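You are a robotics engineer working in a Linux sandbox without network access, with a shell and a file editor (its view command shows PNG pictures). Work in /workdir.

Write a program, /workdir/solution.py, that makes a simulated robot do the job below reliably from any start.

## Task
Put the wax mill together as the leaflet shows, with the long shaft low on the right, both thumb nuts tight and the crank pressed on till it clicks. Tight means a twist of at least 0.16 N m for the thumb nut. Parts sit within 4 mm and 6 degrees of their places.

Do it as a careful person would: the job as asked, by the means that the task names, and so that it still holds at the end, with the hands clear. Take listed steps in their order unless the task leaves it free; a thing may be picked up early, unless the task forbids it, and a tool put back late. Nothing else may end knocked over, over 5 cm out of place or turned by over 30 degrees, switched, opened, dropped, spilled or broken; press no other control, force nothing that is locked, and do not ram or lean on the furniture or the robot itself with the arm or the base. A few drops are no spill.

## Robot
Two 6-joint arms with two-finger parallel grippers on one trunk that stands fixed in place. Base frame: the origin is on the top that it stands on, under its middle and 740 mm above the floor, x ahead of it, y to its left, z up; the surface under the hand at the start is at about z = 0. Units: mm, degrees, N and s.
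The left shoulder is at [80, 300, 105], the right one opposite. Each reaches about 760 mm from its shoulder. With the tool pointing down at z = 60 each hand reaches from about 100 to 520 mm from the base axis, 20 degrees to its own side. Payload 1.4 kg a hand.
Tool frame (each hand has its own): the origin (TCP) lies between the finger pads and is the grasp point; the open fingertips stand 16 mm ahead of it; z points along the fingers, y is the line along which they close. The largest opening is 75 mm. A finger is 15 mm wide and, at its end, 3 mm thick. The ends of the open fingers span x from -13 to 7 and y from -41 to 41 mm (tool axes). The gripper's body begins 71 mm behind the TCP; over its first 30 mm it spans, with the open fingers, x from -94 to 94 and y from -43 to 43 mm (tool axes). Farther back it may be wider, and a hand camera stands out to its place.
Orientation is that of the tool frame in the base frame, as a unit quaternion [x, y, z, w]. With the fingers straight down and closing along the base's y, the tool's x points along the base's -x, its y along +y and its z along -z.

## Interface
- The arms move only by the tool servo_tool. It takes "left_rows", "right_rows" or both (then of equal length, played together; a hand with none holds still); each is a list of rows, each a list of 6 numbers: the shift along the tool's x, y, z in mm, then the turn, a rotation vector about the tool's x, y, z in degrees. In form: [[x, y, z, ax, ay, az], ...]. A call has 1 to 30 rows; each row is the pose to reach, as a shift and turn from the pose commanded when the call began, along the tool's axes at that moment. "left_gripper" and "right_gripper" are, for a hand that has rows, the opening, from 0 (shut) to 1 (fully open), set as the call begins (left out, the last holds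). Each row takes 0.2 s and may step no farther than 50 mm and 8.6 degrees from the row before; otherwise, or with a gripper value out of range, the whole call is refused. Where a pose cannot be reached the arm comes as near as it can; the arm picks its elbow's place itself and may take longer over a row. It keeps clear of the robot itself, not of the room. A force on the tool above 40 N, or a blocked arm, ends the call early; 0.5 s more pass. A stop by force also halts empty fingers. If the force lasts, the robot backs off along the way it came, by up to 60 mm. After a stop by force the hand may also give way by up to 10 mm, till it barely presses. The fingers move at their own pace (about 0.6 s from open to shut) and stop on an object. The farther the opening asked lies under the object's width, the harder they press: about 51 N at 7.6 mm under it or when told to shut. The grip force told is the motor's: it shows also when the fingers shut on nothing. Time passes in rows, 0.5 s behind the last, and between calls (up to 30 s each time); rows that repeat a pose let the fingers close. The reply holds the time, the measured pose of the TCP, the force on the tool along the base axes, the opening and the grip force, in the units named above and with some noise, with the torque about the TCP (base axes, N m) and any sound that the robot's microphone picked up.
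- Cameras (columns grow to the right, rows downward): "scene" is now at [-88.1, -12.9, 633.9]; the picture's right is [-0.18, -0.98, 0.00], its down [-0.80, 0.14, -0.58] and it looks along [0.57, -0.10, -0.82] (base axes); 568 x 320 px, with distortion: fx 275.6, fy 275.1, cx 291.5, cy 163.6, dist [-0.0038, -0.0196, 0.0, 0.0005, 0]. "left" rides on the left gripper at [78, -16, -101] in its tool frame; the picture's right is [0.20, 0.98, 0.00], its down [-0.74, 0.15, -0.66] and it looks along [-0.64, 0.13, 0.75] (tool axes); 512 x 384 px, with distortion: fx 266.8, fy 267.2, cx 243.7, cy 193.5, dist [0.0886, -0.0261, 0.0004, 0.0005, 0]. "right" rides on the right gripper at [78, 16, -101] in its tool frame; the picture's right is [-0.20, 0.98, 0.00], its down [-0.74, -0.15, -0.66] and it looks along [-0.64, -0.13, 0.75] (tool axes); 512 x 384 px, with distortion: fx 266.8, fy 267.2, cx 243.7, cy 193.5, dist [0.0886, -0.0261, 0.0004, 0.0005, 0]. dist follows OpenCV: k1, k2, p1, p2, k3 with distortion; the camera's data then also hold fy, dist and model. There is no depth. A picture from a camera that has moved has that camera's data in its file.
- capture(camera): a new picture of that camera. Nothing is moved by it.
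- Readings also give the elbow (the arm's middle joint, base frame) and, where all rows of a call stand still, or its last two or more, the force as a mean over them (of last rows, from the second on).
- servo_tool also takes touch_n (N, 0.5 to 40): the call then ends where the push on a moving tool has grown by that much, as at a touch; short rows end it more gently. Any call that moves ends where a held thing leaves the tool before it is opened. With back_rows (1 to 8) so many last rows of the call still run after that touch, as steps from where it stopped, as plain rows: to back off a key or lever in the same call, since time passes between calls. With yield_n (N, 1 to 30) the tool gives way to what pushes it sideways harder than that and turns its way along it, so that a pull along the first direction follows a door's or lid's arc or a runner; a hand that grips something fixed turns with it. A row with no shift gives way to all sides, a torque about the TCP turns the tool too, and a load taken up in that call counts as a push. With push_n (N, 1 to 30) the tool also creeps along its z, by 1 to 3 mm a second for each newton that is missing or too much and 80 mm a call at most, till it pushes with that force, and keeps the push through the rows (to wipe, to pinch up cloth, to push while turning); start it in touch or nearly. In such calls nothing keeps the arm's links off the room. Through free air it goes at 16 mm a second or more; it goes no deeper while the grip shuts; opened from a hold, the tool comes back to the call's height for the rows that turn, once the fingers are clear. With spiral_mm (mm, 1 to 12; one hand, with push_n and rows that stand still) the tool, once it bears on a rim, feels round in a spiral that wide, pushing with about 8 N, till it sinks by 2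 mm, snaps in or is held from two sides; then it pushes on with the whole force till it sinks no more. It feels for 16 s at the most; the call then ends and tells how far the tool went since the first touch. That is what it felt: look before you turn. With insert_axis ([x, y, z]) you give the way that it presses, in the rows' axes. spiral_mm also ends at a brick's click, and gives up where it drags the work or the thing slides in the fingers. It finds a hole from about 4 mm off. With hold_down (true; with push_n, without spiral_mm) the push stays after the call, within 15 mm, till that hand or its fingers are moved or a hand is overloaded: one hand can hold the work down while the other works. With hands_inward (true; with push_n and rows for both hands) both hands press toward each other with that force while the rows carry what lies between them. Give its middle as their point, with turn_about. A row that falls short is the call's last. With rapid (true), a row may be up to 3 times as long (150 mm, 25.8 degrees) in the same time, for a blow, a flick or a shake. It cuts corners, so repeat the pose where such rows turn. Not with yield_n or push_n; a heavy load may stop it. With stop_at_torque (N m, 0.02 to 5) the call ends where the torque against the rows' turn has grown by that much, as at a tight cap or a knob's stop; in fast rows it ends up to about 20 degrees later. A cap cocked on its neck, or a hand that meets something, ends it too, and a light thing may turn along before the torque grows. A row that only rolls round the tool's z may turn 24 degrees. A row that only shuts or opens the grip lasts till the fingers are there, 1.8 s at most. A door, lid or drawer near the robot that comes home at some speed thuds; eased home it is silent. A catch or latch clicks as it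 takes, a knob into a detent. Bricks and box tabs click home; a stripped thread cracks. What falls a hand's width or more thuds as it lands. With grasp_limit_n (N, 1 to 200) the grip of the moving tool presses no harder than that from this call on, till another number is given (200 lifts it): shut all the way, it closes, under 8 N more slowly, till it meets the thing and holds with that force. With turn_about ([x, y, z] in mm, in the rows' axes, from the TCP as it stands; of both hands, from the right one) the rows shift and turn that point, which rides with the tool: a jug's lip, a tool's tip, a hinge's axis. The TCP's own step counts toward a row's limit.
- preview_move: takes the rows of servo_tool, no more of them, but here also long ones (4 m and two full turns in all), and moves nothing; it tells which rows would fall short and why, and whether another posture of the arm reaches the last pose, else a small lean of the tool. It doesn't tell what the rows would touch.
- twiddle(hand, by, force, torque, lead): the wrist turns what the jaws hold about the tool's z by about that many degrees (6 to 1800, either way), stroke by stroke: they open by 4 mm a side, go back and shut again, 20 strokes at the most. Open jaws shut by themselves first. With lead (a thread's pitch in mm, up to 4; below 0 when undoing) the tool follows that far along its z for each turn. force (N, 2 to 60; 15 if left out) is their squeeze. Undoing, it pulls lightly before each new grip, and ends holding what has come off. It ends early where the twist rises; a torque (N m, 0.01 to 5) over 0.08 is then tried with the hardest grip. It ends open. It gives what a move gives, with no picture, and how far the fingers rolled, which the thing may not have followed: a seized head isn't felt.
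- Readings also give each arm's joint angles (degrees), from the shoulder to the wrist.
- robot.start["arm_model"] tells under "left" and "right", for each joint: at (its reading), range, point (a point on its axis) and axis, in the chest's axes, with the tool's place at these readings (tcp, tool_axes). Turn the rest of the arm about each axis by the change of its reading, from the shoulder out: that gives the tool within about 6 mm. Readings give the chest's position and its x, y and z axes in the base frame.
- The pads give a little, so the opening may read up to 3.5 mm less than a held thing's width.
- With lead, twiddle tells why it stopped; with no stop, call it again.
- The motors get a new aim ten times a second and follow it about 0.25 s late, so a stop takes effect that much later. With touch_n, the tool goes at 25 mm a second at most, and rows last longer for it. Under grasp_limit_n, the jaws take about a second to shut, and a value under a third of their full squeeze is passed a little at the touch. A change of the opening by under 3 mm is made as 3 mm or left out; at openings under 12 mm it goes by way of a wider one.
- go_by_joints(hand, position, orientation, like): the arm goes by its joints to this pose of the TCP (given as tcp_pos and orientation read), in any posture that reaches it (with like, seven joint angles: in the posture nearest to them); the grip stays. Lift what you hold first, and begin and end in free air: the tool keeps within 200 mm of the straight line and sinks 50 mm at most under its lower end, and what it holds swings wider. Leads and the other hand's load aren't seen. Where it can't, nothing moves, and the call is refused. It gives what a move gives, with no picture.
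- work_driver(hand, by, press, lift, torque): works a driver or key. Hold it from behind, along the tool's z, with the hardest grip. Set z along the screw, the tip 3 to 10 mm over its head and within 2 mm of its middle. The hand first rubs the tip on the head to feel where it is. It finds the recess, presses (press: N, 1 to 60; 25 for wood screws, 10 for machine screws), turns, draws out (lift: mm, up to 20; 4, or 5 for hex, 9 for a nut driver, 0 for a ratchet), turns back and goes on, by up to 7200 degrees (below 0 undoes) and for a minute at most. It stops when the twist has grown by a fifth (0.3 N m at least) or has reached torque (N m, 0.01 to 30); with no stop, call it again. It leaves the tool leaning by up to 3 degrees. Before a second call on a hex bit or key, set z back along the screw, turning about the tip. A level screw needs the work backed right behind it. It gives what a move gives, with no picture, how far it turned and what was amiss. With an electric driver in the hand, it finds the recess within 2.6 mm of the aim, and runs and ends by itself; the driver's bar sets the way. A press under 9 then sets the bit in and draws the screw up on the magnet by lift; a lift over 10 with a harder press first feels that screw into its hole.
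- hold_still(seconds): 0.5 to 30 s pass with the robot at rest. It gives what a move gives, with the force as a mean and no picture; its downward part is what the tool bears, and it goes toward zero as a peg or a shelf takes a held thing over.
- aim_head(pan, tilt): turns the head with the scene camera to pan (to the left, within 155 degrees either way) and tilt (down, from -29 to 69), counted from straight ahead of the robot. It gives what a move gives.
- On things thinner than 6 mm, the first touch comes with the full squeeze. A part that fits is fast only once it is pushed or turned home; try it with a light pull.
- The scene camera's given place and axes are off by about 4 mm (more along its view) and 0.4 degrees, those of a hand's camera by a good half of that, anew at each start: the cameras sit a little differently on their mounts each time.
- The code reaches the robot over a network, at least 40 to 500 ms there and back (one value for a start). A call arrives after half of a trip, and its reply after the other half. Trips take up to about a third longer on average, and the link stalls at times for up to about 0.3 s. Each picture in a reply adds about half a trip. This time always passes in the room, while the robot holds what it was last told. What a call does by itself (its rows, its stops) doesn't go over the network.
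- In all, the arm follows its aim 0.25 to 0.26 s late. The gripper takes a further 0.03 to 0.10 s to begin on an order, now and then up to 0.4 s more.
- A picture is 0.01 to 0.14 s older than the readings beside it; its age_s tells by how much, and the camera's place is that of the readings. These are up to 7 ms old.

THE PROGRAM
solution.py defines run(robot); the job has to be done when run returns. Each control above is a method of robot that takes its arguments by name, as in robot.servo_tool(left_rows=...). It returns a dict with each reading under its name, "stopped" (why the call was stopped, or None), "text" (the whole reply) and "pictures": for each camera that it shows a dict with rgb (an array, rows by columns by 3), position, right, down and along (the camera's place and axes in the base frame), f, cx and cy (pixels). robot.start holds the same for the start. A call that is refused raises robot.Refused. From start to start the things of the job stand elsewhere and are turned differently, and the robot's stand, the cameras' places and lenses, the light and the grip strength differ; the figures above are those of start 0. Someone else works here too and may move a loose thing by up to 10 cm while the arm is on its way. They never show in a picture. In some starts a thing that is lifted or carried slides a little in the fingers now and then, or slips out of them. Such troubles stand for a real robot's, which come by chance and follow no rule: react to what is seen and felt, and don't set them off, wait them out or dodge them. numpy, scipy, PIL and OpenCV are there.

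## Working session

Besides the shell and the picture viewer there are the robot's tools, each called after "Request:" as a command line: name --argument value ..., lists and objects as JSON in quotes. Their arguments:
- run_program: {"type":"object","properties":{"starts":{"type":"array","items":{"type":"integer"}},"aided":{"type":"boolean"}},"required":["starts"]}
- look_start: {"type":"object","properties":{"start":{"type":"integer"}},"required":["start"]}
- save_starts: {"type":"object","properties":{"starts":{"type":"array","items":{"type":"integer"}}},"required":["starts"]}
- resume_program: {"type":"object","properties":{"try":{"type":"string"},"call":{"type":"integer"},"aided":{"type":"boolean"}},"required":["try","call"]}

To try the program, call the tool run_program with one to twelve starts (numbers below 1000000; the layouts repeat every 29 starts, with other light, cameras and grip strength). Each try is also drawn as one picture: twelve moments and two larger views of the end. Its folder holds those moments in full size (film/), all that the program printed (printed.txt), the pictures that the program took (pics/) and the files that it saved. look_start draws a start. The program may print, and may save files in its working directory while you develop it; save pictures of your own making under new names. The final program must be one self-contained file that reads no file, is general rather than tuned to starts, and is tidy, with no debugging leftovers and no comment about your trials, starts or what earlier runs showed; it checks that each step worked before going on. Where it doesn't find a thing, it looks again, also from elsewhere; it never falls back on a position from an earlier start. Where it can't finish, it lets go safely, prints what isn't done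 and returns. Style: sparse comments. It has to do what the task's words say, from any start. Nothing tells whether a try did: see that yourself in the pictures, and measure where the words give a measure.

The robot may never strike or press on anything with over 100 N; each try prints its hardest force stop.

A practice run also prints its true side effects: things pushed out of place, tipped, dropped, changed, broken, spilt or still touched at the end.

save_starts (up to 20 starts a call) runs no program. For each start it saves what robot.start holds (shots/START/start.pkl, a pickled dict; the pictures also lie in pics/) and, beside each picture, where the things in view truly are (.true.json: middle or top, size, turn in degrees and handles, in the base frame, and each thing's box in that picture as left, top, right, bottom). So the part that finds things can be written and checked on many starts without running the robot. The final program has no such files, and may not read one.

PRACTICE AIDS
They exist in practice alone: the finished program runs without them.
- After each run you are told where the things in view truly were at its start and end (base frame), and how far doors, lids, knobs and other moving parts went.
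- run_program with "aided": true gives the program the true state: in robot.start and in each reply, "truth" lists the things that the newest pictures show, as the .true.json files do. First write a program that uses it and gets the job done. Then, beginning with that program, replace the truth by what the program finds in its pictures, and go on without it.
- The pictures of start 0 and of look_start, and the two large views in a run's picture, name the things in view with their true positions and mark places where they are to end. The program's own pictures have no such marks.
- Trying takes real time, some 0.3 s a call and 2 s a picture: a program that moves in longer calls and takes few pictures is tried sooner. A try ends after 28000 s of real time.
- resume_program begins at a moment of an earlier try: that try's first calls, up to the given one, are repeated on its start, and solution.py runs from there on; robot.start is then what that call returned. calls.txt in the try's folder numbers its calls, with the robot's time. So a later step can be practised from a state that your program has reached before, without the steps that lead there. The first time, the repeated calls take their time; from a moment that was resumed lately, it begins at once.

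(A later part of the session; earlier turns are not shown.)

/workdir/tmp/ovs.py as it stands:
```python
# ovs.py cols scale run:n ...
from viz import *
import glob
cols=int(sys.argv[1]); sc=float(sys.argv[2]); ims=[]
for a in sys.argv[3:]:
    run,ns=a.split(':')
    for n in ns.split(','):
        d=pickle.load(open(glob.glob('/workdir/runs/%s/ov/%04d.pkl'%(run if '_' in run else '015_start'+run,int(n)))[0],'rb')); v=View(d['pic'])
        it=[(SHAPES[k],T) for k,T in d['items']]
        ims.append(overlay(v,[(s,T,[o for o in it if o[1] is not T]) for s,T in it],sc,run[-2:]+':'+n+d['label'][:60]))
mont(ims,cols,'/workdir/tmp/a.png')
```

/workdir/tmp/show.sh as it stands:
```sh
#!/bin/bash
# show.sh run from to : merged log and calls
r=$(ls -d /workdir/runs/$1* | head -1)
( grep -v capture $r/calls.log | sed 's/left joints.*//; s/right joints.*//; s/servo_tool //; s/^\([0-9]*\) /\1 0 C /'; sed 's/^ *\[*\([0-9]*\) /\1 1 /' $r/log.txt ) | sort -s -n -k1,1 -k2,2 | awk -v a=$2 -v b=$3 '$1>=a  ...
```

```bash
cd /workdir; grep -n "STEP" runs/015_start14/log.txt runs/015_start2/log.txt runs/015_start3/log.txt | cut -c1-100; tmp/show.sh 015_start14 140 182 'XXX' | cut -c1-170
```

```text
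runs/015_start14/log.txt:34:[17 35s] STEP ('long', 1)
runs/015_start14/log.txt:68:[45 79s] STEP ('short', 1)
runs/015_start14/log.txt:99:[73 115s] STEP ('block', 1)
runs/015_start14/log.txt:136:[113 172s] STEP ('block', -1)
runs/015_start14/log.txt:162:[135 196s] STEP ('bridge', 1)
runs/015_start2/log.txt:34:[24 46s] STEP ('trough', 1)
runs/015_start2/log.txt:64:[50 86s] STEP ('long', 1)
runs/015_start2/log.txt:98:[77 126s] STEP ('short', 1)
runs/015_start2/log.txt:129:[105 164s] STEP ('block', 1)
runs/015_start2/log.txt:156:[127 192s] STEP ('block', -1)
runs/015_start2/log.txt:264:[215 303s] STEP ('bridge', 1)
runs/015_start2/log.txt:295:[242 338s] STEP ('nut', 1)
runs/015_start2/log.txt:482:[394 697s] STEP ('nut', -1)
runs/015_start3/log.txt:34:[17 35s] STEP ('trough', 1)
runs/015_start3/log.txt:65:[44 80s] STEP ('long', 1)
runs/015_start3/log.txt:99:[70 113s] STEP ('short', 1)
runs/015_start3/log.txt:133:[97 144s] STEP ('block', 1)
runs/015_start3/log.txt:363:[298 414s] STEP ('block', -1)
140  r bridge sh0.72 len1134 d[-2.2 -1.7 -0.5 -0.4 0.2 -0. ] sd[0.1 0.2 0.1 0.1 0.1 0.1]
141  C 207.4 right_rows=1 | [437.7, -233.8, 28.5] F[2.8, 2.4, 0.6] M[0.05, 0.01, -0.03] o38.4 g0
142  C 208.5 right_rows=1 grasp_limit_n=200 right_gripper=0.0 | [438.7, -234.6, 28.4] F[-3.2, -0.4, 0.4] M[-0.09, -0.05, -0.02] o13.8 g50
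143  C 209.5 right_rows=2 | [438.0, -233.7, 55.0] F[1.3, 1.3, -4.2] M[-0.01, -0.05, -0.02] o13.8 g50
144  r bridge sh0.69 len1116 d[ 0. -1.1 -1.1 0.1 -0.1 -0.1] sd[0.1 0.2 0.1 0.1 0.1 0.1]
144  210s] held bridge at [ 92.3 -336.7 25.5] miss [ 0.3 0. 10.2] TRUE [ 94. -337. 40.] yaw 100.0 tilt 1 err [-8.7 -1.6 -1. ]
144  210s] plan bridge right w 13.6 pad [-0. 9.8 21.6] z [-0.0, 0.71, -0.71] final c0.0
145  C 217.1 right_rows=28 | [341.7, 111.2, 242.5] F[-4.7, -5.4, -7.7] M[0.05, 0.05, 0.03] o13.8 g50
146  r bridge sh0.58 len1110 d[-0.1 0.1 0.2 0.2 -0.1 -0. ] sd[0.1 0.2 0.1 0.1 0.1 0.1]
146  217s] held bridge at [ -1.3 -4.1 199.5] miss [-2. 0.3 -0.3] TRUE [ -4. -5. 212.] yaw -90.0 tilt 3 err [2.9 1.3 1.3]
147  C 218.4 right_rows=1 | [343.8, 114.2, 246.6] F[-0.3, 1.0, -3.6] M[0.03, -0.03, 0.03] o13.8 g50
148  r bridge sh0.61 len1104 d[-0.1 0. 0.1 0. -0. 0. ] sd[0.1 0.2 0.1 0.1 0.1 0.1]
148  218s] held bridge at [ 1.1 0.1 202.9] miss [-0.1 -0.1 0.2] TRUE [ -3. 1. 215.] yaw -89.0 tilt 1 err [ 4.3 -1.1 1.8]
149  C 219.9 right_rows=2 | [343.1, 114.4, 235.6] F[3.4, 3.3, 0.8] M[-0.04, -0.02, 0.01] o13.8 g50
150  r bridge sh0.59 len1104 d[-0. 0. 0.1 0. 0. 0. ] sd[0.1 0.2 0.1 0.1 0.1 0.1]
150  220s] held bridge at [ 0.1 0.1 191.5] miss [0. 0. 0.] TRUE [ -3. 1. 204.] yaw -89.0 tilt 1 err [ 3.3 -1.1 1.4]
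151  C 221.3 right_rows=1 | [343.4, 114.3, 234.7] F[2.4, 2.6, -0.6] M[0.01, -0.03, -0.04] o13.8 g50
152  r bridge sh0.59 len1110 d[-0. -0. 0. 0. 0. 0.] sd[0.1 0.2 0.1 0.1 0.1 0.1]
152  221s] held bridge at [ 0.3 0. 190.6] miss [0.2 0.1 0.1] TRUE [ -3. 1. 203.] yaw -89.0 tilt 1 err [ 3.5 -1.2 1.4]
152  221s] CHECKPOINT at_bridge1
153  C 223.0 right_rows=3 | [344.3, 115.9, 232.2] F[0.7, 1.8, 4.1] M[-0.34, 0.06, -0.05] o13.8 g50
154  C 224.5 right_rows=4 | [344.4, 122.1, 230.7] F[-3.7, -5.0, 5.2] M[-0.35, 0.14, -0.04] o13.8 g50
155  r bridge sh0.58 len1224 d[-0.2 -1.5 0.7 -3.4 0.3 0.1] sd[0.2 0.2 0.1 0.1 0.1 0.2]
155  224s] held bridge at [ 1.8 8. 185.5] miss [ 0. -0.9 0.4] TRUE [ 1. 7. 201.] yaw -89.0 tilt 1 err [ 1. 0.7 -1.6]
156  C 226.7 right_rows=5 | [343.9, 115.5, 235.0] F[-0.7, 1.3, -3.0] M[0.03, -0.08, -0.03] o13.8 g50
157  r bridge sh0.57 len1218 d[ 0. -0.1 0.1 -0.1 0. 0. ] sd[0.1 0.2 0.1 0.1 0.1 0.1]
157  227s] held bridge at [ 1. 1.6 189.9] miss [ 0.2 -0.1 0.1] TRUE [ -2. 3. 203.] yaw -89.0 tilt 1 err [ 3.1 -1.6 0.8]
158  C 228.0 right_rows=1 | [342.1, 113.2, 235.5] F[0.6, 1.6, -3.4] M[0.04, -0.09, 0.01] o13.8 g50
159  r bridge sh0.58 len1218 d[ 0. -0. -0. -0. -0. -0.] sd[0.1 0.2 0.1 0.1 0.1 0.1]
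159  228s] held bridge at [ -1. -0.7 190.5] miss [ 0.1 0.2 -0.2] TRUE [ -4. 0. 204.] yaw -90.0 tilt 1 err [ 3.2 -0.9 0.3]
160  C 229.3 right_rows=1 | [342.4, 114.0, 238.2] F[-1.7, -1.8, -5.0] M[0.05, -0.05, 0.02] o13.8 g50
161  r bridge sh0.58 len1212 d[-0. 0. 0. 0. 0. 0.] sd[0.1 0.2 0.1 0.1 0.1 0.1]
161  229s] held bridge at [ -0.6 0.1 193.3] miss [ 0.1 0.1 -0.2] TRUE [ -4. 1. 207.] yaw -90.0 tilt 1 err [ 3.6 -1. 0.1]
162  C 230.7 right_rows=1 | [342.5, 113.9, 235.3] F[-0.8, -0.9, -3.1] M[0.0, -0.01, -0.05] o13.8 g50
163  r bridge sh0.59 len1212 d[ 0. -0. -0. -0. -0. 0.] sd[0.1 0.2 0.1 0.1 0.1 0.1]
163  231s] held bridge at [ -0.4 -0.2 190.4] miss [-0.2 -0.2 0.4] TRUE [ -3. 0. 204.] yaw -89.0 tilt 1 err [ 2.8 -0.3 0.3]
164  C 232.2 right_rows=2 | [344.3, 116.4, 232.2] F[2.9, 2.1, 6.0] M[-0.36, 0.11, -0.06] o13.8 g51
165  C 233.6 right_rows=4 | [344.5, 121.9, 230.4] F[0.1, -1.3, 9.6] M[-0.28, 0.15, -0.06] o13.8 g50
166  C 250.5 right_rows=1 push_n=8 spiral_mm=4 insert_axis=[0.8 0. 0.6] | [346.0, 119.5, 229.0] F[1.7, -1.2, 11.4] M[0.01, 0.12, 0.21] o13.8 g50 the right tool went since
167  C 251.8 right_rows=3 | [346.2, 121.3, 227.3] F[-1.2, -5.2, 17.1] M[-0.29, 0.24, -0.03] o13.8 g50
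168  r bridge sh0.47 len1326 d[-0.5 -3.8 3.2 -9.5 0.2 0.5] sd[0.3 0.2 0.2 0.2 0.1 0.3]
168  252s] held bridge at [ 4.8 7.4 181.8] miss [-1.6 -3.8 2.4] TRUE [ 5. 9. 202.] yaw -88.0 tilt 4 err [-0.8 -1.5 -6.4]
169  C 254.0 right_rows=4 | [345.5, 113.0, 229.8] F[-3.1, -1.0, 0.3] M[0.27, -0.13, 0.02] o13.8 g50
170  r frame sh0.42 len270 d[ 4.7 6. -6.9 0.7 -1.4 -0.9] sd[0.4 1.6 0.7 0.5 0.2 0.2]
170  r bridge sh0.47 len1470 d[ 0.2 0.5 -0.3 1.1 -0.3 0. ] sd[0.2 0.2 0.2 0.1 0.1 0.2]
170  254s] held bridge at [ 2.3 -3.6 191.1] miss [-0.8 0.7 0.8] TRUE [ 1. 2. 201.] yaw -90.0 tilt 1 err [ 1.6 -5.6 3.9]
171  C 255.6 right_rows=1 | [343.0, 111.6, 221.0] F[5.3, 7.1, -0.3] M[0.07, 0.05, 0.38] o13.8 g50
172  r bridge sh0.63 len1068 d[ 0.7 1.2 -6.8 -3.6 -0.3 -0.6] sd[0.3 0.2 1. 0.6 0.1 0.3]
172  256s] held bridge at [ 0.3 -4.6 175.2] miss [-5.5 0.1 -0.8] TRUE [ 0. 0. 191.] yaw -91.0 tilt 2 err [ 0.4 -3.4 -2. ]
173  C 257.3 right_rows=2 | [343.6, 108.1, 230.4] F[6.0, 8.0, -1.0] M[0.11, -0.16, 0.03] o13.8 g50
174  r bridge sh0.71 len1074 d[ 0.4 -0.8 -7.5 -5. -0.1 -0.4] sd[0.3 0.2 1.1 0.8 0.1 0.3]
174  257s] held bridge at [ 1.5 -6.5 175.6] miss [-7. 0.1 -1.3] TRUE [ 0. -2. 199.] yaw -91.0 tilt 2 err [ 1.6 -3. -9.6]
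175  C 259.0 right_rows=2 | [342.0, 104.9, 242.5] F[6.9, 4.2, -1.4] M[-0.01, -0.09, 0.06] o13.8 g50
176  r frame sh0.41 len192 d[-2.7 0.5 1.6 0.1 0.2 0.3] sd[0.6 1.4 0.6 0.4 0.2 0.1]
176  r bridge sh0.68 len1104 d[ 0. -0.1 0.7 0.5 -0. -0.1] sd[0.3 0.2 1. 0.6 0.1 0.3]
176  259s] held bridge at [ 2.3 -4.6 184.9] miss [-0.8 0.5 -2. ] TRUE [ 1. -4. 210.] yaw -91.0 tilt 8 err [ 1.5 -0.7 -11.3]
177  C 260.5 right_rows=1 | [333.2, 106.9, 246.7] F[-0.3, 0.6, -3.7] M[0.04, -0.15, -0.06] o13.8 g50
178  r frame sh0.67 len186 d[ 1.3 -1.1 -0. -0.1 -0.1 -0.1] sd[0.6 1.1 0.7 0.4 0.2 0.1]
178  r bridge sh0.69 len1074 d[-0.1 0.1 -0.6 -0.4 0. 0.2] sd[0.3 0.2 0.5 0.4 0.1 0.3]
178  260s] held bridge at [ -8.4 -1. 188.7] miss [-0.4 2.3 0.7] TRUE [-10. -1. 215.] yaw -89.0 tilt 9 err [ 2.3 0.1 -12.4]
179  C 262.1 right_rows=1 | [338.1, 108.1, 248.8] F[-5.9, -3.4, -6.0] M[0.08, -0.06, 0.01] o13.8 g49
180  r frame sh0.66 len186 d[ 1. -0.1 0.5 -0.2 0. 0. ] sd[0.6 1.1 0.5 0.3 0.2 0.1]
180  r bridge sh0.68 len1062 d[-0. 0. -0.2 -0.1 -0. 0. ] sd[0.3 0.2 0.5 0.4 0.1 0.3]
180  262s] held bridge at [ -3.2 -0.1 189.8] miss [-0.5 0.8 0.2] TRUE [ -5. 0. 218.] yaw -89.0 tilt 9 err [ 2.2 -0. -14.3]
181  C 263.6 right_rows=1 | [340.6, 108.4, 247.5] F[3.4, 3.7, -0.1] M[0.0, 0.03, 0.07] o13.8 g50
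181  264s] TROUBLE the bridge could not be lined up ['set_in', 'insert', 'insert', 'align']
182  C 265.1 right_rows=4 | [343.3, 115.4, 249.0] F[-5.3, -5.4, -7.6] M[0.08, -0.05, 0.02] o13.8 g50
182  265s] TROUBLE no grasp was found for the bridge ['plan', 'plan']
182  265s] TROUBLE no grasp was found for the bridge ['plan', 'plan']
182  265s] TROUBLE no grasp was found for the bridge ['plan', 'plan']
182  265s] TROUBLE no grasp was found for the bridge ['plan', 'plan']
182  265s] TROUBLE no grasp was found for the bridge ['plan', 'plan']
182  265s] TROUBLE no grasp was found for the bridge ['plan', 'plan']
182  265s] TROUBLE no grasp was found for the bridge ['plan', 'plan']
182  265s] GAVE UP ('bridge', 1)
182  265s] CHECKPOINT end
182  265s] TROUBLE no grasp was found for the bridge ['plan', 'plan']
182  265s] TROUBLE no grasp was found for the bridge ['plan', 'plan']
182  265s] TROUBLE no grasp was found for the bridge ['plan', 'plan']
182  265s] TROUBLE no grasp was found for the bridge ['plan', 'plan']
182  265s] TROUBLE no grasp was found for the bridge ['plan', 'plan']
182  265s] TROUBLE no grasp was found for the bridge ['plan', 'plan']
182  265s] TROUBLE no grasp was found for the bridge ['plan', 'plan']
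182  265s] TROUBLE no grasp was found for the bridge ['plan', 'plan']
182  265s] end
```

```bash
cd /workdir; ./py tmp/ovs.py 3 1.0 14:146,152,155 11:200,204,208; grep -n "STEP\|held bridge\|frame" runs/015_start11/log.txt | sed -n '/STEP (.bridge/,/STEP (.nut/p' | cut -c1-170 | head -40
```

```text
210:[177 317s] STEP ('bridge', 1)
212:    180 r frame sh0.71 len663 d[-5.4 -0.2 -2.8 -0.3  0.3  0.4] sd[0.5 1.2 0.4 0.2 0.2 0.2]
214:    182 r frame sh0.71 len587 d[-0.7  0.5 -0.  -0.  -0.1  0.1] sd[0.4 1.  0.4 0.2 0.1 0.2]
216:    186 r frame sh0.69 len737 d[-0.5 -0.   0.3  0.  -0.1  0.1] sd[0.4 0.9 0.3 0.1 0.1 0.2]
218:[186 333s] held bridge at [ 109.2 -386.8   27.1] miss [ -0.8   0.6 -14.3] TRUE [ 112. -384.   40.] yaw -104.0 tilt 1 err [ 0.8 -1.6  0.6]
221:[188 339s] held bridge at [ -3.2  -5.7 199.4] miss [-1.1  0.2 -0.1] TRUE [ -4.  -5. 214.] yaw -90.0 tilt 1 err [ 1.6 -0.5 -0.8]
223:[190 341s] held bridge at [  1.4  -0.5 205. ] miss [-0.3 -0.3  0.1] TRUE [  0.   1. 220.] yaw -90.0 tilt 1 err [ 2.  -1.5 -1.2]
224:    192 r frame sh0.93 len66 d[ 2.2  0.9 -0.4  0.1 -0.2 -0.1] sd[0.9 1.4 1.1 0.3 0.3 0.3]
226:[192 343s] held bridge at [ -1.7  -0.3 189.4] miss [-0.2  0.3 -0.1] TRUE [ -1.   1. 202.] yaw -90.0 tilt 1 err [ 0.  -1.3  1.2]
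227:    194 r frame sh0.80 len84 d[ 0.8 -0.1 -0.8 -0.  -0.1  0. ] sd[0.9 1.3 1.1 0.3 0.3 0.3]
229:[194 345s] held bridge at [ -0.7   0.7 192.1] miss [-0.   0.1  0.1] TRUE [  0.   3. 206.] yaw -90.0 tilt 0 err [-0.  -2.4 -0. ]
230:    196 r frame sh0.81 len84 d[ 0.5  0.3 -0.4  0.  -0.  -0. ] sd[0.9 1.3 1.1 0.3 0.3 0.3]
232:[196 347s] held bridge at [ -0.1  -0.2 191.9] miss [-0.   0.2 -0. ] TRUE [  0.   3. 205.] yaw -90.0 tilt 0 err [ 0.6 -3.3  0.7]
233:    198 r frame sh0.80 len102 d[ 0.1  0.3 -0.1  0.   0.  -0. ] sd[0.9 1.3 1.  0.3 0.3 0.3]
235:[198 349s] held bridge at [ -0.1  -0.1 188.8] miss [-0.   0.1  0.1] TRUE [  0.   3. 201.] yaw -90.0 tilt 0 err [ 0.5 -3.1  1.7]
236:    200 r frame sh0.71 len102 d[ 0.4  0.2 -0.4  0.  -0.  -0. ] sd[0.9 1.3 1.  0.3 0.3 0.3]
238:[200 351s] held bridge at [  0.4  -0.1 191.9] miss [ 0.2 -0.   0. ] TRUE [  1.   3. 205.] yaw -90.0 tilt 0 err [ 0.  -3.2  0.8]
240:    203 r frame sh0.39 len84 d[-1.4 -2.4 -2.  -0.3 -0.1  0.2] sd[1.3 2.1 1.5 0.5 0.4 0.5]
242:[203 355s] held bridge at [  3.7  10.6 187.7] miss [-0.5 -0.4  0.4] TRUE [  4.  11. 201.] yaw -90.0 tilt 1 err [ 0.2 -0.3  0.6]
244:[205 358s] held bridge at [  2.3   2.  191.9] miss [-0.2 -0.6  0.2] TRUE [  1.   4. 202.] yaw -90.0 tilt 1 err [ 1.8 -1.9  3.8]
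246:[207 360s] held bridge at [  0.6   0.3 190.9] miss [-0.1 -0.3 -0.2] TRUE [ -1.   2. 202.] yaw -90.0 tilt 1 err [ 2.2 -1.7  2.8]
248:[211 372s] held bridge at [  1.4  -2.3 174.1] miss [-10.2  -0.8   1.7] TRUE [  2.   1. 195.] yaw -88.0 tilt 6 err [-0.2 -0.9 -7.3]
251:    217 r frame sh0.70 len1562 d[ 0.3  0.6  0.7  0.3  0.1 -0.1] sd[0.4 0.4 0.6 0.1 0.2 0.2]
255:    219 r frame sh0.73 len186 d[ 1.8 -1.1 -0.1 -0.1  0.  -0.1] sd[0.7 1.2 0.8 0.3 0.2 0.3]
256:    221 r frame sh0.68 len234 d[ 1.2 -0.7 -0.4 -0.   0.1  0. ] sd[0.7 1.2 0.7 0.3 0.2 0.3]
258:    225 r frame sh0.69 len264 d[-0.9  0.6  0.3  0.1  0.1  0.1] sd[0.6 0.9 0.5 0.2 0.2 0.2]
261:    227 r frame sh0.72 len1473 d[ 1.3 -0.5  0.3  0.1 -0.1 -0.3] sd[0.4 0.4 0.6 0.1 0.2 0.1]
265:    229 r frame sh0.68 len192 d[ 0.9  0.4 -0.5 -0.1 -0.1  0.1] sd[0.8 1.2 0.7 0.3 0.2 0.3]
266:    231 r frame sh0.65 len228 d[-0.4  0.2 -0.5 -0.   0.1  0.1] sd[0.7 1.2 0.7 0.3 0.2 0.3]
268:    235 r frame sh0.77 len240 d[ 2.3 -0.2  0.2  0.  -0.1 -0.1] sd[0.6 1.1 0.6 0.3 0.2 0.2]
271:    237 r frame sh0.71 len1528 d[ 0.2 -0.1  0.5  0.2  0.  -0.2] sd[0.4 0.4 0.6 0.1 0.2 0.1]
276:    239 r frame sh0.67 len114 d[ 0.6  0.3 -1.   0.3  0.1 -0.2] sd[0.6 0.9 0.6 0.2 0.2 0.2]
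278:    241 r frame sh0.54 len240 d[-1.6  0.6  0.4 -0.1  0.1 -0.2] sd[0.7 0.7 0.4 0.2 0.2 0.2]
280:    245 r frame sh0.71 len90 d[ 0.5  0.5  0.3  0.1 -0.1 -0. ] sd[0.4 0.6 0.7 0.2 0.2 0.2]
282:[245 422s] held bridge at [ -0.   -4.6 206.4] miss [-4.3 11.5  2. ] TRUE [  4.  -2. 219.] yaw -88.0 tilt 12 err [-0.4 -1.6  1. ]
285:[247 424s] held bridge at [ -2.   -2.8 202.2] miss [-0.8  1.  -0.4] TRUE [  1.  -2. 214.] yaw -91.0 tilt 1 err [-1.9 -0.7  2.1]
287:[249 426s] held bridge at [  0.   -0.5 204.1] miss [-0.2  0.  -0.1] TRUE [  2.   1. 217.] yaw -91.0 tilt 0 err [-1.1 -1.6  0.9]
288:    251 r frame sh0.89 len120 d[-0.8  0.   0.4  0.1  0.1  0.1] sd[0.4 0.8 0.4 0.2 0.2 0.2]
290:[251 428s] held bridge at [  0.9   1.2 190.6] miss [-0.3 -0.  -0.2] TRUE [  3.   2. 203.] yaw -91.0 tilt 1 err [-1.3 -0.9  1.4]
291:    253 r frame sh0.85 len138 d[ 0.6  0.1 -0.1  0.1 -0.   0. ] sd[0.4 0.7 0.4 0.1 0.2 0.2]Traceback (most recent call last):
  File "/workdir/tmp/ovs.py", line 8, in <module>
    d=pickle.load(open(glob.glob('/workdir/runs/%s/ov/%04d.pkl'%(run if '_' in run else '015_start'+run,int(n)))[0],'rb')); v=View(d['pic'])
                       ~~~~~~~~~~~~~~~~~~~~~~~~~~~~~~~~~~~~~~~~~~~~~~~~~~~~~~~~~~~~~~~~~~~~~~~~~~~~~~~~~~~~~~~~~^^^
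IndexError: list index out of range
```

```bash
cd /workdir; ./py tmp/ovs.py 3 1.0 14:146,152,155 11:188,200,203
```

```text
(no output)
```

View /workdir/tmp/a.png

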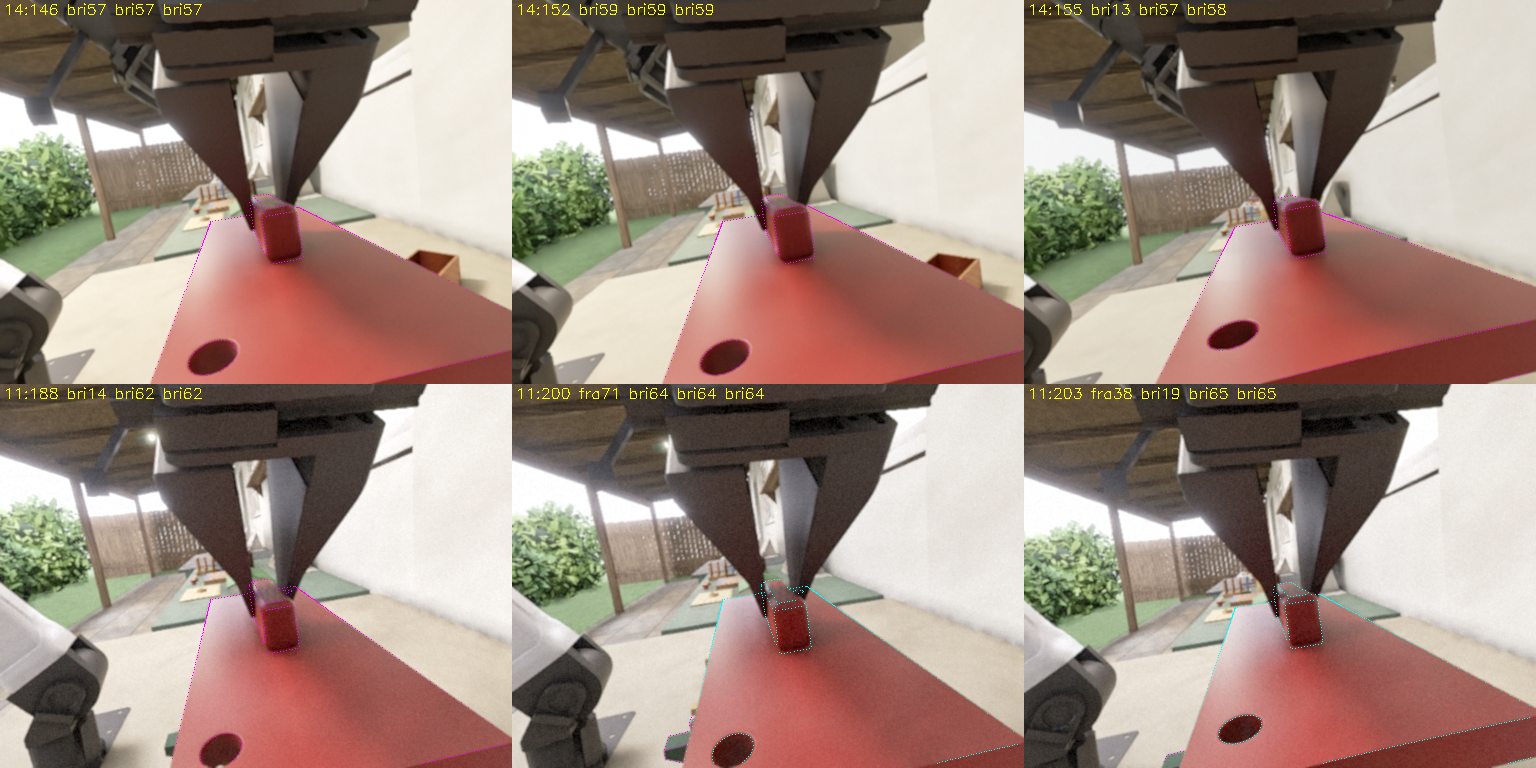

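```bash
cd /workdir; tmp/show.sh 015_start2 133 180 ' [lr] frame' | cut -c1-150 | sed 's/ sd\[.*//'
```

```text
133  C 201.3 left_rows=1 grasp_limit_n=200 left_gripper=0.0 | [158.3, -42.2, 36.0] F[0.1, -1.3, 0.4] M[0.11, 0.01, -0.05] o26.4 g54
134  C 202.4 left_rows=2 | [157.1, -40.2, 62.4] F[0.5, 1.5, -3.0] M[-0.07, -0.01, -0.04] o26.4 g54
135  l block sh0.81 len312 d[-0.5 -0.2 0.4 -0.1 0.7 -0.2]
135  202s] held block at [-187. -91.7 26.5] miss [ 1. 1.3 -57. ] TRUE [-185. -92. 41.] yaw 34.0 tilt 1 err [-1.8 -0. 0.6]
135  202s] plan block left w 27 pad [ 1.1 0.1 25. ] z [0.71, 0.0, -0.7] final c0.0
136  C 207.6 left_rows=16 | [340.6, -19.4, 226.5] F[-0.6, -0.6, -2.0] M[0.0, 0.02, 0.04] o26.4 g54
137  l block sh0.72 len261 d[12.6 1.6 -4.3 -1.2 0.1 -6. ]
137  208s] held block at [ 11.6 -66.2 187.8] miss [-2.3 0.2 -5.7] TRUE [ -1. -67. 207.] yaw 91.0 tilt 1 err [12.9 1.4 -4.4]
138  C 209.3 left_rows=2 | [328.9, -28.6, 228.1] F[-0.9, 4.3, -4.8] M[-0.03, 0.03, -0.04] o26.4 g54
139  l block sh0.59 len367 d[ 0.4 -0.1 0.1 0. -0.2 -0.3]
139  209s] held block at [ 0.1 -72.2 189.9] miss [-0.4 0.1 -0.6] TRUE [-12. -75. 209.] yaw 96.0 tilt 1 err [12.3 2.9 -4.2]
140  C 211.0 left_rows=2 | [329.0, -28.1, 207.2] F[2.3, -5.7, 1.5] M[0.04, 0.05, -0.1] o26.4 g54
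141  l block sh0.59 len302 d[ 0.1 -0. 0. 0.1 -0.1 -0.2]
141  211s] held block at [ 0.6 -71.3 169. ] miss [ 0.4 -0.4 -0.2] TRUE [-12. -74. 187.] yaw 97.0 tilt 2 err [12.7 2.6 -3.2]
142  C 212.5 left_rows=1 | [330.0, -27.6, 207.8] F[0.0, 1.0, -2.3] M[0.02, -0.05, -0.01] o26.4 g54
143  l block sh0.57 len309 d[-0.1 0.1 -0. 0.1 -0.1 -0.1]
143  212s] held block at [ 1.2 -71.1 169.4] miss [ 0.3 -0.3 0. ] TRUE [-12. -74. 188.] yaw 97.0 tilt 1 err [13.3 2.9 -3.7]
144  C 214.0 left_rows=1 | [329.8, -27.6, 208.0] F[1.6, -2.9, 0.8] M[0.06, -0.02, -0.04] o26.4 g54
145  l block sh0.59 len309 d[ 0.1 0.1 -0. 0.2 -0.2 -0.2]
145  214s] held block at [ 1.2 -71.2 169.6] miss [ 0.2 -0.5 -0.1] TRUE [-12. -74. 188.] yaw 97.0 tilt 1 err [13.2 2.7 -3.6]
146  C 215.4 left_rows=1 | [329.7, -27.4, 207.6] F[1.7, -3.5, -0.1] M[0.05, -0.03, 0.03] o26.4 g54
147  l block sh0.58 len310 d[ 0.1 0. -0. 0. -0.1 -0.1]
147  215s] held block at [ 0.9 -71.3 168.9] miss [-0.1 -0.1 -0.4] TRUE [-12. -74. 188.] yaw 97.0 tilt 1 err [13.1 2.7 -4.3]
147  215s] CHECKPOINT at_block-1
148  C 217.1 left_rows=2 | [329.8, -26.3, 200.0] F[0.3, -2.7, 1.3] M[0.02, -0.03, -0.02] o26.4 g54
149  C 218.2 left_rows=2 | [330.1, -25.7, 198.4] F[-1.6, -3.5, 10.6] M[0.01, 0.16, 0.01] o26.4 g54
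150  C 219.7 left_rows=4 | [338.4, -28.4, 192.0] F[0.3, -2.2, 10.8] M[0.16, 0.07, -0.04] o26.4 g54
151  l block sh0.55 len195 d[-0.2 0.4 0.2 0.1 0.1 -0.3]
151  220s] held block at [ 12.9 -71.7 156.9] miss [-0.7 -3.6 0.6] TRUE [ -1. -74. 175.] yaw 98.0 tilt 4 err [13.1 2.5 -3.3]
152  C 221.9 left_rows=5 | [328.8, -26.9, 205.7] F[0.3, 3.8, -3.0] M[0.0, -0.07, 0.0] o26.4 g54
153  l block sh0.59 len333 d[ 0.4 -0.1 -0.1 0. -0.3 -0.1]
153  222s] held block at [ 0.9 -69.6 167.8] miss [-0. -0.1 -0.2] TRUE [-12. -72. 186.] yaw 98.0 tilt 1 err [13. 2.4 -3.4]
154  C 223.4 left_rows=1 | [329.0, -27.6, 206.7] F[-0.9, 3.4, -2.6] M[-0.01, -0.02, -0.03] o26.4 g54
155  l block sh0.57 len324 d[ 0.2 0.1 -0.1 0.2 -0.1 -0.1]
155  223s] held block at [ 1. -70.1 168.6] miss [ 0.2 -0.1 0.3] TRUE [-12. -73. 187.] yaw 98.0 tilt 1 err [13.2 2.8 -3.5]
156  C 224.8 left_rows=1 | [328.7, -27.9, 207.1] F[2.1, 0.7, -1.3] M[0.01, 0.0, -0.04] o26.4 g54
157  l block sh0.57 len315 d[ 0.1 0.1 -0.1 0.2 -0.1 -0.1]
157  225s] held block at [ 1. -70.3 168.9] miss [ 0.4 -0.3 0.1] TRUE [-12. -73. 187.] yaw 98.0 tilt 1 err [13.2 2.6 -3.3]
158  C 226.4 left_rows=1 | [328.7, -28.4, 207.9] F[3.0, -4.5, 1.8] M[0.04, -0.08, 0.03] o26.4 g54
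159  l block sh0.58 len315 d[ 0.2 -0.1 -0. -0. -0.1 -0.1]
159  226s] held block at [ 1.2 -70.9 169.6] miss [ 0.3 -0.4 -0.2] TRUE [-12. -74. 188.] yaw 98.0 tilt 1 err [13.3 3. -3.6]
160  C 228.1 left_rows=2 | [328.6, -28.9, 199.9] F[3.4, -5.3, 4.3] M[0.06, 0.01, 0.03] o26.4 g54
161  C 229.2 left_rows=2 | [328.9, -28.4, 198.2] F[-1.2, -1.1, 8.4] M[0.09, 0.1, 0.04] o26.4 g54
162  C 230.7 left_rows=4 | [330.1, -27.3, 195.8] F[-6.5, 1.2, 18.6] M[0.2, 0.27, 0.04] o26.4 g54
163  C 247.6 left_rows=1 push_n=8 spiral_mm=4 insert_axis=[0.7 0. 0.7] | [327.8, -28.7, 197.1] F[0.4, 2.0, 8.6] M[0.06, 0.01, -0.01] o26.4 g54 the lef
164  C 249.1 left_rows=4 | [329.0, -26.7, 191.1] F[-5.4, 1.4, 23.0] M[0.21, 0.21, 0.03] o26.4 g54
165  l block sh0.62 len188 d[ 0.8 1. 1.3 0.1 9.2 -1.4]
165  249s] held block at [ 5. -69.1 155.9] miss [-1.2 3.3 -0.9] TRUE [-11. -74. 181.] yaw 99.0 tilt 4 err [ 17.1 5.2 -10.2]
166  C 251.4 left_rows=5 | [325.3, -29.8, 197.5] F[8.6, 2.9, -2.0] M[-0.06, -0.04, -0.07] o26.4 g54
167  l block sh0.59 len215 d[-0.4 -0.1 -0. 0. 0.4 0.1]
167  251s] held block at [ 5.5 -70.3 165.1] miss [0.1 0.1 0.2] TRUE [-11. -74. 181.] yaw 100.0 tilt 7 err [16.8 3.7 -1. ]
168  C 252.9 left_rows=1 | [323.1, -26.4, 202.2] F[13.0, -4.4, 0.6] M[-0.03, -0.05, 0.0] o26.4 g54
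169  l block sh0.61 len279 d[-0.1 -0.1 0. -0.1 -0.1 0.1]
169  253s] held block at [ 4.2 -66.1 170. ] miss [ 0.5 -1.2 0.8] TRUE [-12. -70. 185.] yaw 100.0 tilt 8 err [16.1 3.7 -0.1]
170  C 254.4 left_rows=1 | [322.6, -27.0, 203.3] F[13.7, -2.4, -0.6] M[0.08, -0.25, 0.03] o26.4 g54
171  l block sh0.63 len280 d[-0.1 -0. -0. -0.1 0. 0. ]
171  254s] held block at [ 3.8 -66.1 171.2] miss [ 0.9 -1. 0.9] TRUE [-12. -70. 186.] yaw 100.0 tilt 8 err [15.7 3.6 0. ]
172  C 255.9 left_rows=1 | [322.0, -27.8, 204.0] F[14.6, 3.2, -4.0] M[-0.01, -0.17, -0.03] o26.4 g54
173  l block sh0.65 len271 d[ 0. -0. -0. -0.1 0.1 0. ]
173  256s] held block at [ 3.3 -66.6 172. ] miss [ 1.1 -0.8 0.5] TRUE [-12. -70. 187.] yaw 100.0 tilt 8 err [15.4 3.1 -0.1]
174  C 257.3 left_rows=1 | [321.7, -28.1, 204.0] F[15.8, 2.4, -2.0] M[0.03, -0.15, -0.05] o26.4 g54
175  l block sh0.64 len278 d[-0. -0. -0. -0.1 -0. 0. ]
175  257s] held block at [ 3.2 -66.8 172.1] miss [ 0.8 -0.9 0.3] TRUE [-12. -70. 187.] yaw 100.0 tilt 8 err [15.2 3. -0.1]
176  C 258.8 left_rows=1 | [321.1, -28.9, 203.8] F[18.4, 7.2, -2.7] M[0.03, -0.13, -0.07] o26.4 g53
177  l block sh0.65 len276 d[-0.2 -0.1 -0. -0.1 0.1 0. ]
177  259s] held block at [ 2.8 -67.3 172.1] miss [ 0.5 -0.9 0.5] TRUE [-12. -70. 187.] yaw 100.0 tilt 8 err [14.8 2.5 -0.1]
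178  C 260.3 left_rows=1 | [320.7, -29.5, 203.7] F[19.2, 12.6, -6.9] M[-0.01, -0.19, -0.07] o26.4 g54
178  260s] TROUBLE the block could not be lined up ['set_in', 'insert', 'insert', 'align']
179  C 261.8 left_rows=4 | [308.2, -45.6, 213.2] F[0.1, -4.9, 0.5] M[0.06, -0.18, 0.0] o26.4 g54
179  262s] plan block left w 27 pad [-16.6 -4.6 25.8] z [0.8, 0.12, -0.59] hop [235. -70.]
180  C 264.8 left_rows=11 | [191.7, -54.9, 63.5] F[-0.6, 0.6, 0.8] M[0.07, 0.01, 0.04] o26.4 g53
```

```bash
cd /workdir; tmp/show.sh 015_start3 298 362 ' [lr] frame' | cut -c1-150 | sed 's/ sd\[.*//' | head -90; grep -n "block" runs/015_start3/printed.txt | tail -5 | cut -c1-200
```

```text
298  l block sh0.83 len252 d[-0.1 -0.3 -1.7 0.1 -1.2 0.4]
298  414s] check block True [-0.4 -0.6 -0. -0.1 -1.5 -0.2] TRUE [ 0. 71. 156.] yaw -90.0 tilt 2 err [-1.6 -0.6 0.9]
298  414s] miss block [-0.4 -0.6 -0. -0.1 -1.5 -0.2]
298  414s] CHECKPOINT 4
298  414s] STEP ('block', -1)
298  414s] plan block right w 27 pad [ 0. 0. 25.] z [0.57, 0.0, -0.82] final c0.0
299  C 417.6 left_rows=12 | [283.7, 357.2, 322.3] F[1.3, -1.2, 1.4] M[0.0, 0.02, 0.07] o35.5 g0
300  C 420.1 right_rows=9 right_gripper=0.68 | [302.9, -384.3, 68.3] F[0.2, 0.4, 2.0] M[0.03, 0.02, 0.05] o51.5 g0
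301  r block sh0.91 len238 d[-1.4 -3.3 0.4 0.1 -0.1 -1. ]
302  C 422.2 right_rows=4 | [324.5, -408.4, 31.6] F[-0.3, 0.7, 0.7] M[0.0, 0.01, -0.02] o51.5 g0
303  r block sh0.84 len286 d[ 0.1 0.8 -0.3 0.1 -0.1 0.1]
304  C 423.6 right_rows=1 | [324.7, -407.9, 29.4] F[-0.5, 0.5, 0.1] M[-0.03, 0.02, 0.0] o51.5 g0
305  C 424.9 right_rows=1 grasp_limit_n=200 right_gripper=0.0 | [324.9, -407.6, 28.9] F[-2.1, 0.5, 1.4] M[0.0, -0.01, 0.02] o26.5 g50
306  C 426.0 right_rows=2 | [322.8, -406.6, 57.7] F[-2.8, 0.1, -2.4] M[-0.01, -0.04, 0.04] o26.5 g50
307  r block sh0.81 len268 d[-0.4 -0.3 -0.6 -0.3 0.3 0.3]
307  426s] held block at [ -24.2 -362.7 28.4] miss [ -0.2 0.8 -50.4] TRUE [ -23. -362. 43.] yaw -141.0 tilt 1 err [ 5.1 -1.1 0.1]
307  426s] plan block right w 27 pad [-0.2 0.1 25.5] z [0.58, 0.0, -0.82] final c0.0
308  C 428.5 right_rows=13 | [366.3, -314.5, 121.2] F[-1.8, -0.2, -0.5] M[-0.02, 0.0, 0.0] o0.0 g39 stopped in row 5 (right hand): the held thing left
308  428s] TROUBLE the block slipped out of the fingers ['travel', 'run_free', 'play', 'call']
309  C 430.7 right_rows=8 | [274.5, -361.2, 315.9] F[-0.4, 0.9, -3.4] M[-0.01, -0.07, -0.05] o0.0 g38
310  C 431.9 aim_head pan=-12 tilt=50
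311  s block sh0.91 len42 d[ 0.6 0.2 -0. 0. 0. 1.6]
311  432s] add block [ 373.6 -386.2] -42 up [-0. 0. -1.] True
311  432s] plan block right w 27 pad [ 3.2 0. 15.6] z [-0.79, 0.0, 0.61] hop [ 367.6 -397.9]
312  C 437.4 right_rows=10 right_gripper=0.68 | [331.2, -353.4, 44.9] F[3.8, -0.3, 1.6] M[0.01, 0.11, 0.07] o50.7 g0
313  r block sh0.62 len309 d[ 0.5 -0.1 0.8 -0.8 0.1 -0. ]
313  437s] plan block right w 27 pad [-3.7 0. 16.5] z [0.92, 0.0, 0.38] hop [ 362.1 -377.6]
314  C 446.5 right_rows=6 right_gripper=0.68 | [354.7, -374.3, 68.8] F[-3.5, 0.9, -1.1] M[-0.06, -0.02, 0.03] o50.7 g0
315  r block sh0.89 len288 d[-0.7 1.3 0.7 -0. -0.1 -0.2]
316  C 449.4 right_rows=4 | [365.2, -386.6, 26.0] F[0.1, 1.2, 1.5] M[-0.04, 0.04, -0.03] o50.7 g0
317  r block sh0.84 len412 d[-0.4 0.2 0.1 0.1 -0.1 -0.1]
318  C 451.9 right_rows=1 | [367.2, -386.7, 21.8] F[-2.1, 0.7, -0.3] M[-0.03, 0.03, -0.03] o50.7 g0
319  C 453.4 right_rows=1 grasp_limit_n=200 right_gripper=0.0 | [367.2, -386.9, 21.1] F[-0.2, -0.1, 0.0] M[-0.06, 0.03, -0.08] o26.5 g50
320  C 454.4 right_rows=2 | [366.2, -385.5, 49.9] F[-0.5, 0.3, -3.7] M[-0.02, -0.04, 0.01] o26.5 g50
321  r block sh0.85 len401 d[-0.3 -0.2 -1.1 -0.2 0.5 -0.9]
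321  454s] held block at [ 7.7 -326.8 42.1] miss [ 35.9 85.2 -36.8] TRUE [ 18. -338. 42.] yaw -136.0 tilt 90 err [ 5.6 0.7 -0.3]
321  454s] plan block right w 27 pad [-2.2 0.1 17.6] z [0.92, 0.01, 0.39] hop [ 362.1 -377.6]
322  C 460.6 right_rows=2 | [367.0, -387.0, 51.0] F[2.9, -0.1, -0.9] M[-0.02, 0.0, -0.05] o26.5 g50
323  r block sh0.80 len402 d[-0. -0. -0.1 0.1 -0.1 -0. ]
323  461s] held block at [ 5.8 -331.4 43.1] miss [ 24.6 87.7 -24.7] TRUE [ 19. -338. 43.] yaw -121.0 tilt 90 err [ 5.1 -0.8 -0.2]
324  C 463.0 right_rows=7 touch_n=20 | [367.1, -387.2, 20.2] F[0.9, 0.7, 6.9] M[-0.05, 0.13, -0.01] o26.5 g50
325  C 463.9 right_rows=1 | [367.0, -387.6, 20.7] F[2.9, 0.7, 2.2] M[0.03, 0.09, -0.03] o26.5 g50
326  C 464.9 right_rows=1 right_gripper=0.47 | [366.9, -387.5, 19.7] F[-1.1, 0.2, 0.4] M[0.03, 0.02, 0.02] o34.5 g0
327  C 466.4 right_rows=4 | [351.4, -379.3, 66.1] F[0.2, -0.6, -3.5] M[0.0, -0.07, 0.0] o34.5 g0
327  466s] plan block right w 27 pad [-3.7 0. 16.5] z [0.92, 0.0, 0.38] hop [ 362.1 -377.6]
328  C 472.5 right_rows=1 right_gripper=0.68 | [350.3, -377.0, 69.9] F[2.6, -1.3, 1.1] M[0.07, -0.03, 0.01] o50.5 g0
329  r block sh0.88 len273 d[ 0.2 -0.4 1.4 -0.7 0.2 -0.2]
330  C 475.4 right_rows=4 | [366.6, -386.4, 24.5] F[-0.3, 0.1, 1.9] M[-0.03, 0.01, -0.06] o50.5 g0
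331  r block sh0.79 len413 d[ 0.4 -0.5 -0.6 0.2 0.1 -0. ]
332  C 477.8 right_rows=1 | [365.9, -387.3, 22.2] F[1.3, -0.3, 0.5] M[0.0, 0.03, -0.01] o50.5 g0
333  C 479.4 right_rows=1 grasp_limit_n=200 right_gripper=0.0 | [366.8, -387.7, 22.3] F[0.0, -0.7, -0.5] M[0.0, 0.02, 0.01] o26.5 g50
334  C 480.4 right_rows=2 | [365.9, -386.3, 49.8] F[0.6, -0.7, -3.6] M[0.0, -0.05, 0.02] o26.5 g50
335  r block sh0.79 len403 d[-0. 0. -0.3 0.3 0.3 -0.2]
335  480s] held block at [ 5. -331. 40.5] miss [ 24.2 88.3 -24.5] TRUE [ 18. -339. 40.] yaw -121.0 tilt 90 err [5.4 0.6 0.1]
335  480s] plan block right w 27 pad [-3.9 0.1 17.1] z [0.92, 0.0, 0.39] hop [ 362.1 -377.6]
336  C 486.2 right_rows=1 | [366.7, -388.0, 53.1] F[3.1, -1.4, -2.1] M[0.02, 0.0, -0.01] o26.5 g50
337  r block sh0.79 len405 d[ 0.1 0. 0.2 0.1 -0.1 -0.1]
337  486s] held block at [ 6. -332.9 43.6] miss [ 24. 87.5 -24.5] TRUE [ 20. -340. 44.] yaw -121.0 tilt 90 err [ 4.5 -0.2 -0.6]
338  C 488.6 right_rows=7 touch_n=20 | [366.1, -388.6, 22.0] F[-0.2, 1.5, 7.1] M[-0.04, 0.11, -0.06] o26.5 g50
339  C 489.6 right_rows=1 | [366.4, -388.7, 22.6] F[2.4, -0.1, -0.8] M[-0.04, 0.13, -0.02] o26.5 g50
340  C 490.6 right_rows=1 right_gripper=0.47 | [366.3, -389.2, 22.9] F[1.7, 0.6, 0.3] M[0.02, 0.01, -0.06] o35.5 g0
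341  C 492.1 right_rows=4 | [350.9, -379.0, 68.1] F[-1.1, -0.2, -2.6] M[0.01, -0.07, 0.02] o35.5 g0
341  492s] plan block right w 27 pad [-3.7 0. 16.5] z [0.92, 0.0, 0.38] hop [ 362.1 -377.6]
342  C 498.8 right_rows=1 right_gripper=0.68 | [349.9, -378.5, 70.1] F[-2.0, 0.9, -0.7] M[-0.02, 0.0, 0.0] o51.5 g0
343  r block sh0.87 len281 d[ 0.1 0.2 0.6 -0.6 0.1 -0.1]
344  C 501.6 right_rows=4 | [365.8, -388.9, 24.0] F[1.6, 0.5, 2.0] M[0.0, 0.05, -0.02] o51.5 g0
345  r block sh0.77 len416 d[ 0.4 -0.7 -0.1 0.7 0. -0.1]
346  C 504.0 right_rows=1 | [366.6, -389.2, 22.1] F[0.0, -0.8, -0.1] M[-0.06, 0.0, 0.0] o51.5 g0
347  C 505.2 right_rows=1 grasp_limit_n=200 right_gripper=0.0 | [366.7, -388.9, 22.1] F[0.8, 0.7, 0.2] M[-0.03, 0.03, 0.0] o26.5 g50
348  C 506.3 right_rows=2 | [364.7, -388.8, 50.2] F[-0.8, -0.2, -2.2] M[0.0, -0.02, -0.02] o27.0 g0
349  r block sh0.87 len356 d[27.7 -0.3 1.8 0.3 -0. -0.7]
349  506s] held block at [ 5.2 -334.8 13.4] miss [ 24. 87.9 -25.2] TRUE [ 19. -341. 13.] yaw -121.0 tilt 90 err [ 4.6 -1.2 0.1]
349  506s] plan block right w 27 pad [-31.1 -0. 15.3] z [0.93, 0.01, 0.38] hop [ 362.1 -377.6]
350  C 511.5 right_rows=1 | [366.0, -389.1, 58.6] F[-0.2, 0.5, -1.9] M[0.01, -0.06, 0.01] o0.0 g38 stopped in row 1 (right hand): the held thing left 
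350  512s] TROUBLE the block slipped out of the fingers ['travel', 'run_free', 'play', 'call']
351  C 514.1 right_rows=9 | [274.8, -359.8, 315.4] F[0.6, 0.7, -1.3] M[0.01, -0.06, -0.08] o0.0 g38
352  C 515.2 aim_head pan=-12 tilt=50
353  s bridge sh0.91 len250 d[ 0. 0. 0.1 0. -0. 0.1]
353  515s] add bridge [ 172.2 -141.9] 178 up [ 0. -0. 1.] True
353  s board sh0.95 len75 d[-0.3 -1.6 0. -0. 0. -0.1]
353  515s] add board [527.4 -31.2] 122 up [-0. -0. 1.] True
353  s crank sh0.72 len106 d[ 0.1 0.1 -0. -0. -0. -0.1]
353  515s] add crank [ 333. -275.4] 42 up [-0. 0. 1.] True
353  s block sh0.93 len42 d[-0.8 0.2 -0. 0. -0. -2.5]
353  515s] add block [ 372.8 -389.3] 143 up [-0. 0. -1.] True
353  s nut sh0.82 len58 d[ 0.2 -0.1 -0.1 0. 0. -0. ]
353  515s] add nut [ 182.5 -372.6] 0 up [-0. 0. 1.] True
353  s nut sh0.74 len60 d[-0. -0.3 -0.1 0. -0. 0. ]
353  515s] add nut [ 164.7 -480.5] 0 up [-0. 0. 1.] True
353  515s] plan block right w 27 pad [ 3.2 0. 15.6] z [-0.79, 0.0, 0.61] hop [ 367.6 -397.9]
13:[567 788s] TROUBLE the block could not be taken the right way ['fit', 'fetch']
14:[642 882s] TROUBLE the block could not be taken the right way ['fit', 'fetch']
16:[651 893s] TROUBLE the block slipped out of the fingers ['travel', 'run_free', 'play', 'call']
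17:[726 989s] TROUBLE the block could not be taken the right way ['fit', 'fetch']
18:[726 989s] GAVE UP ('block', -1)
```

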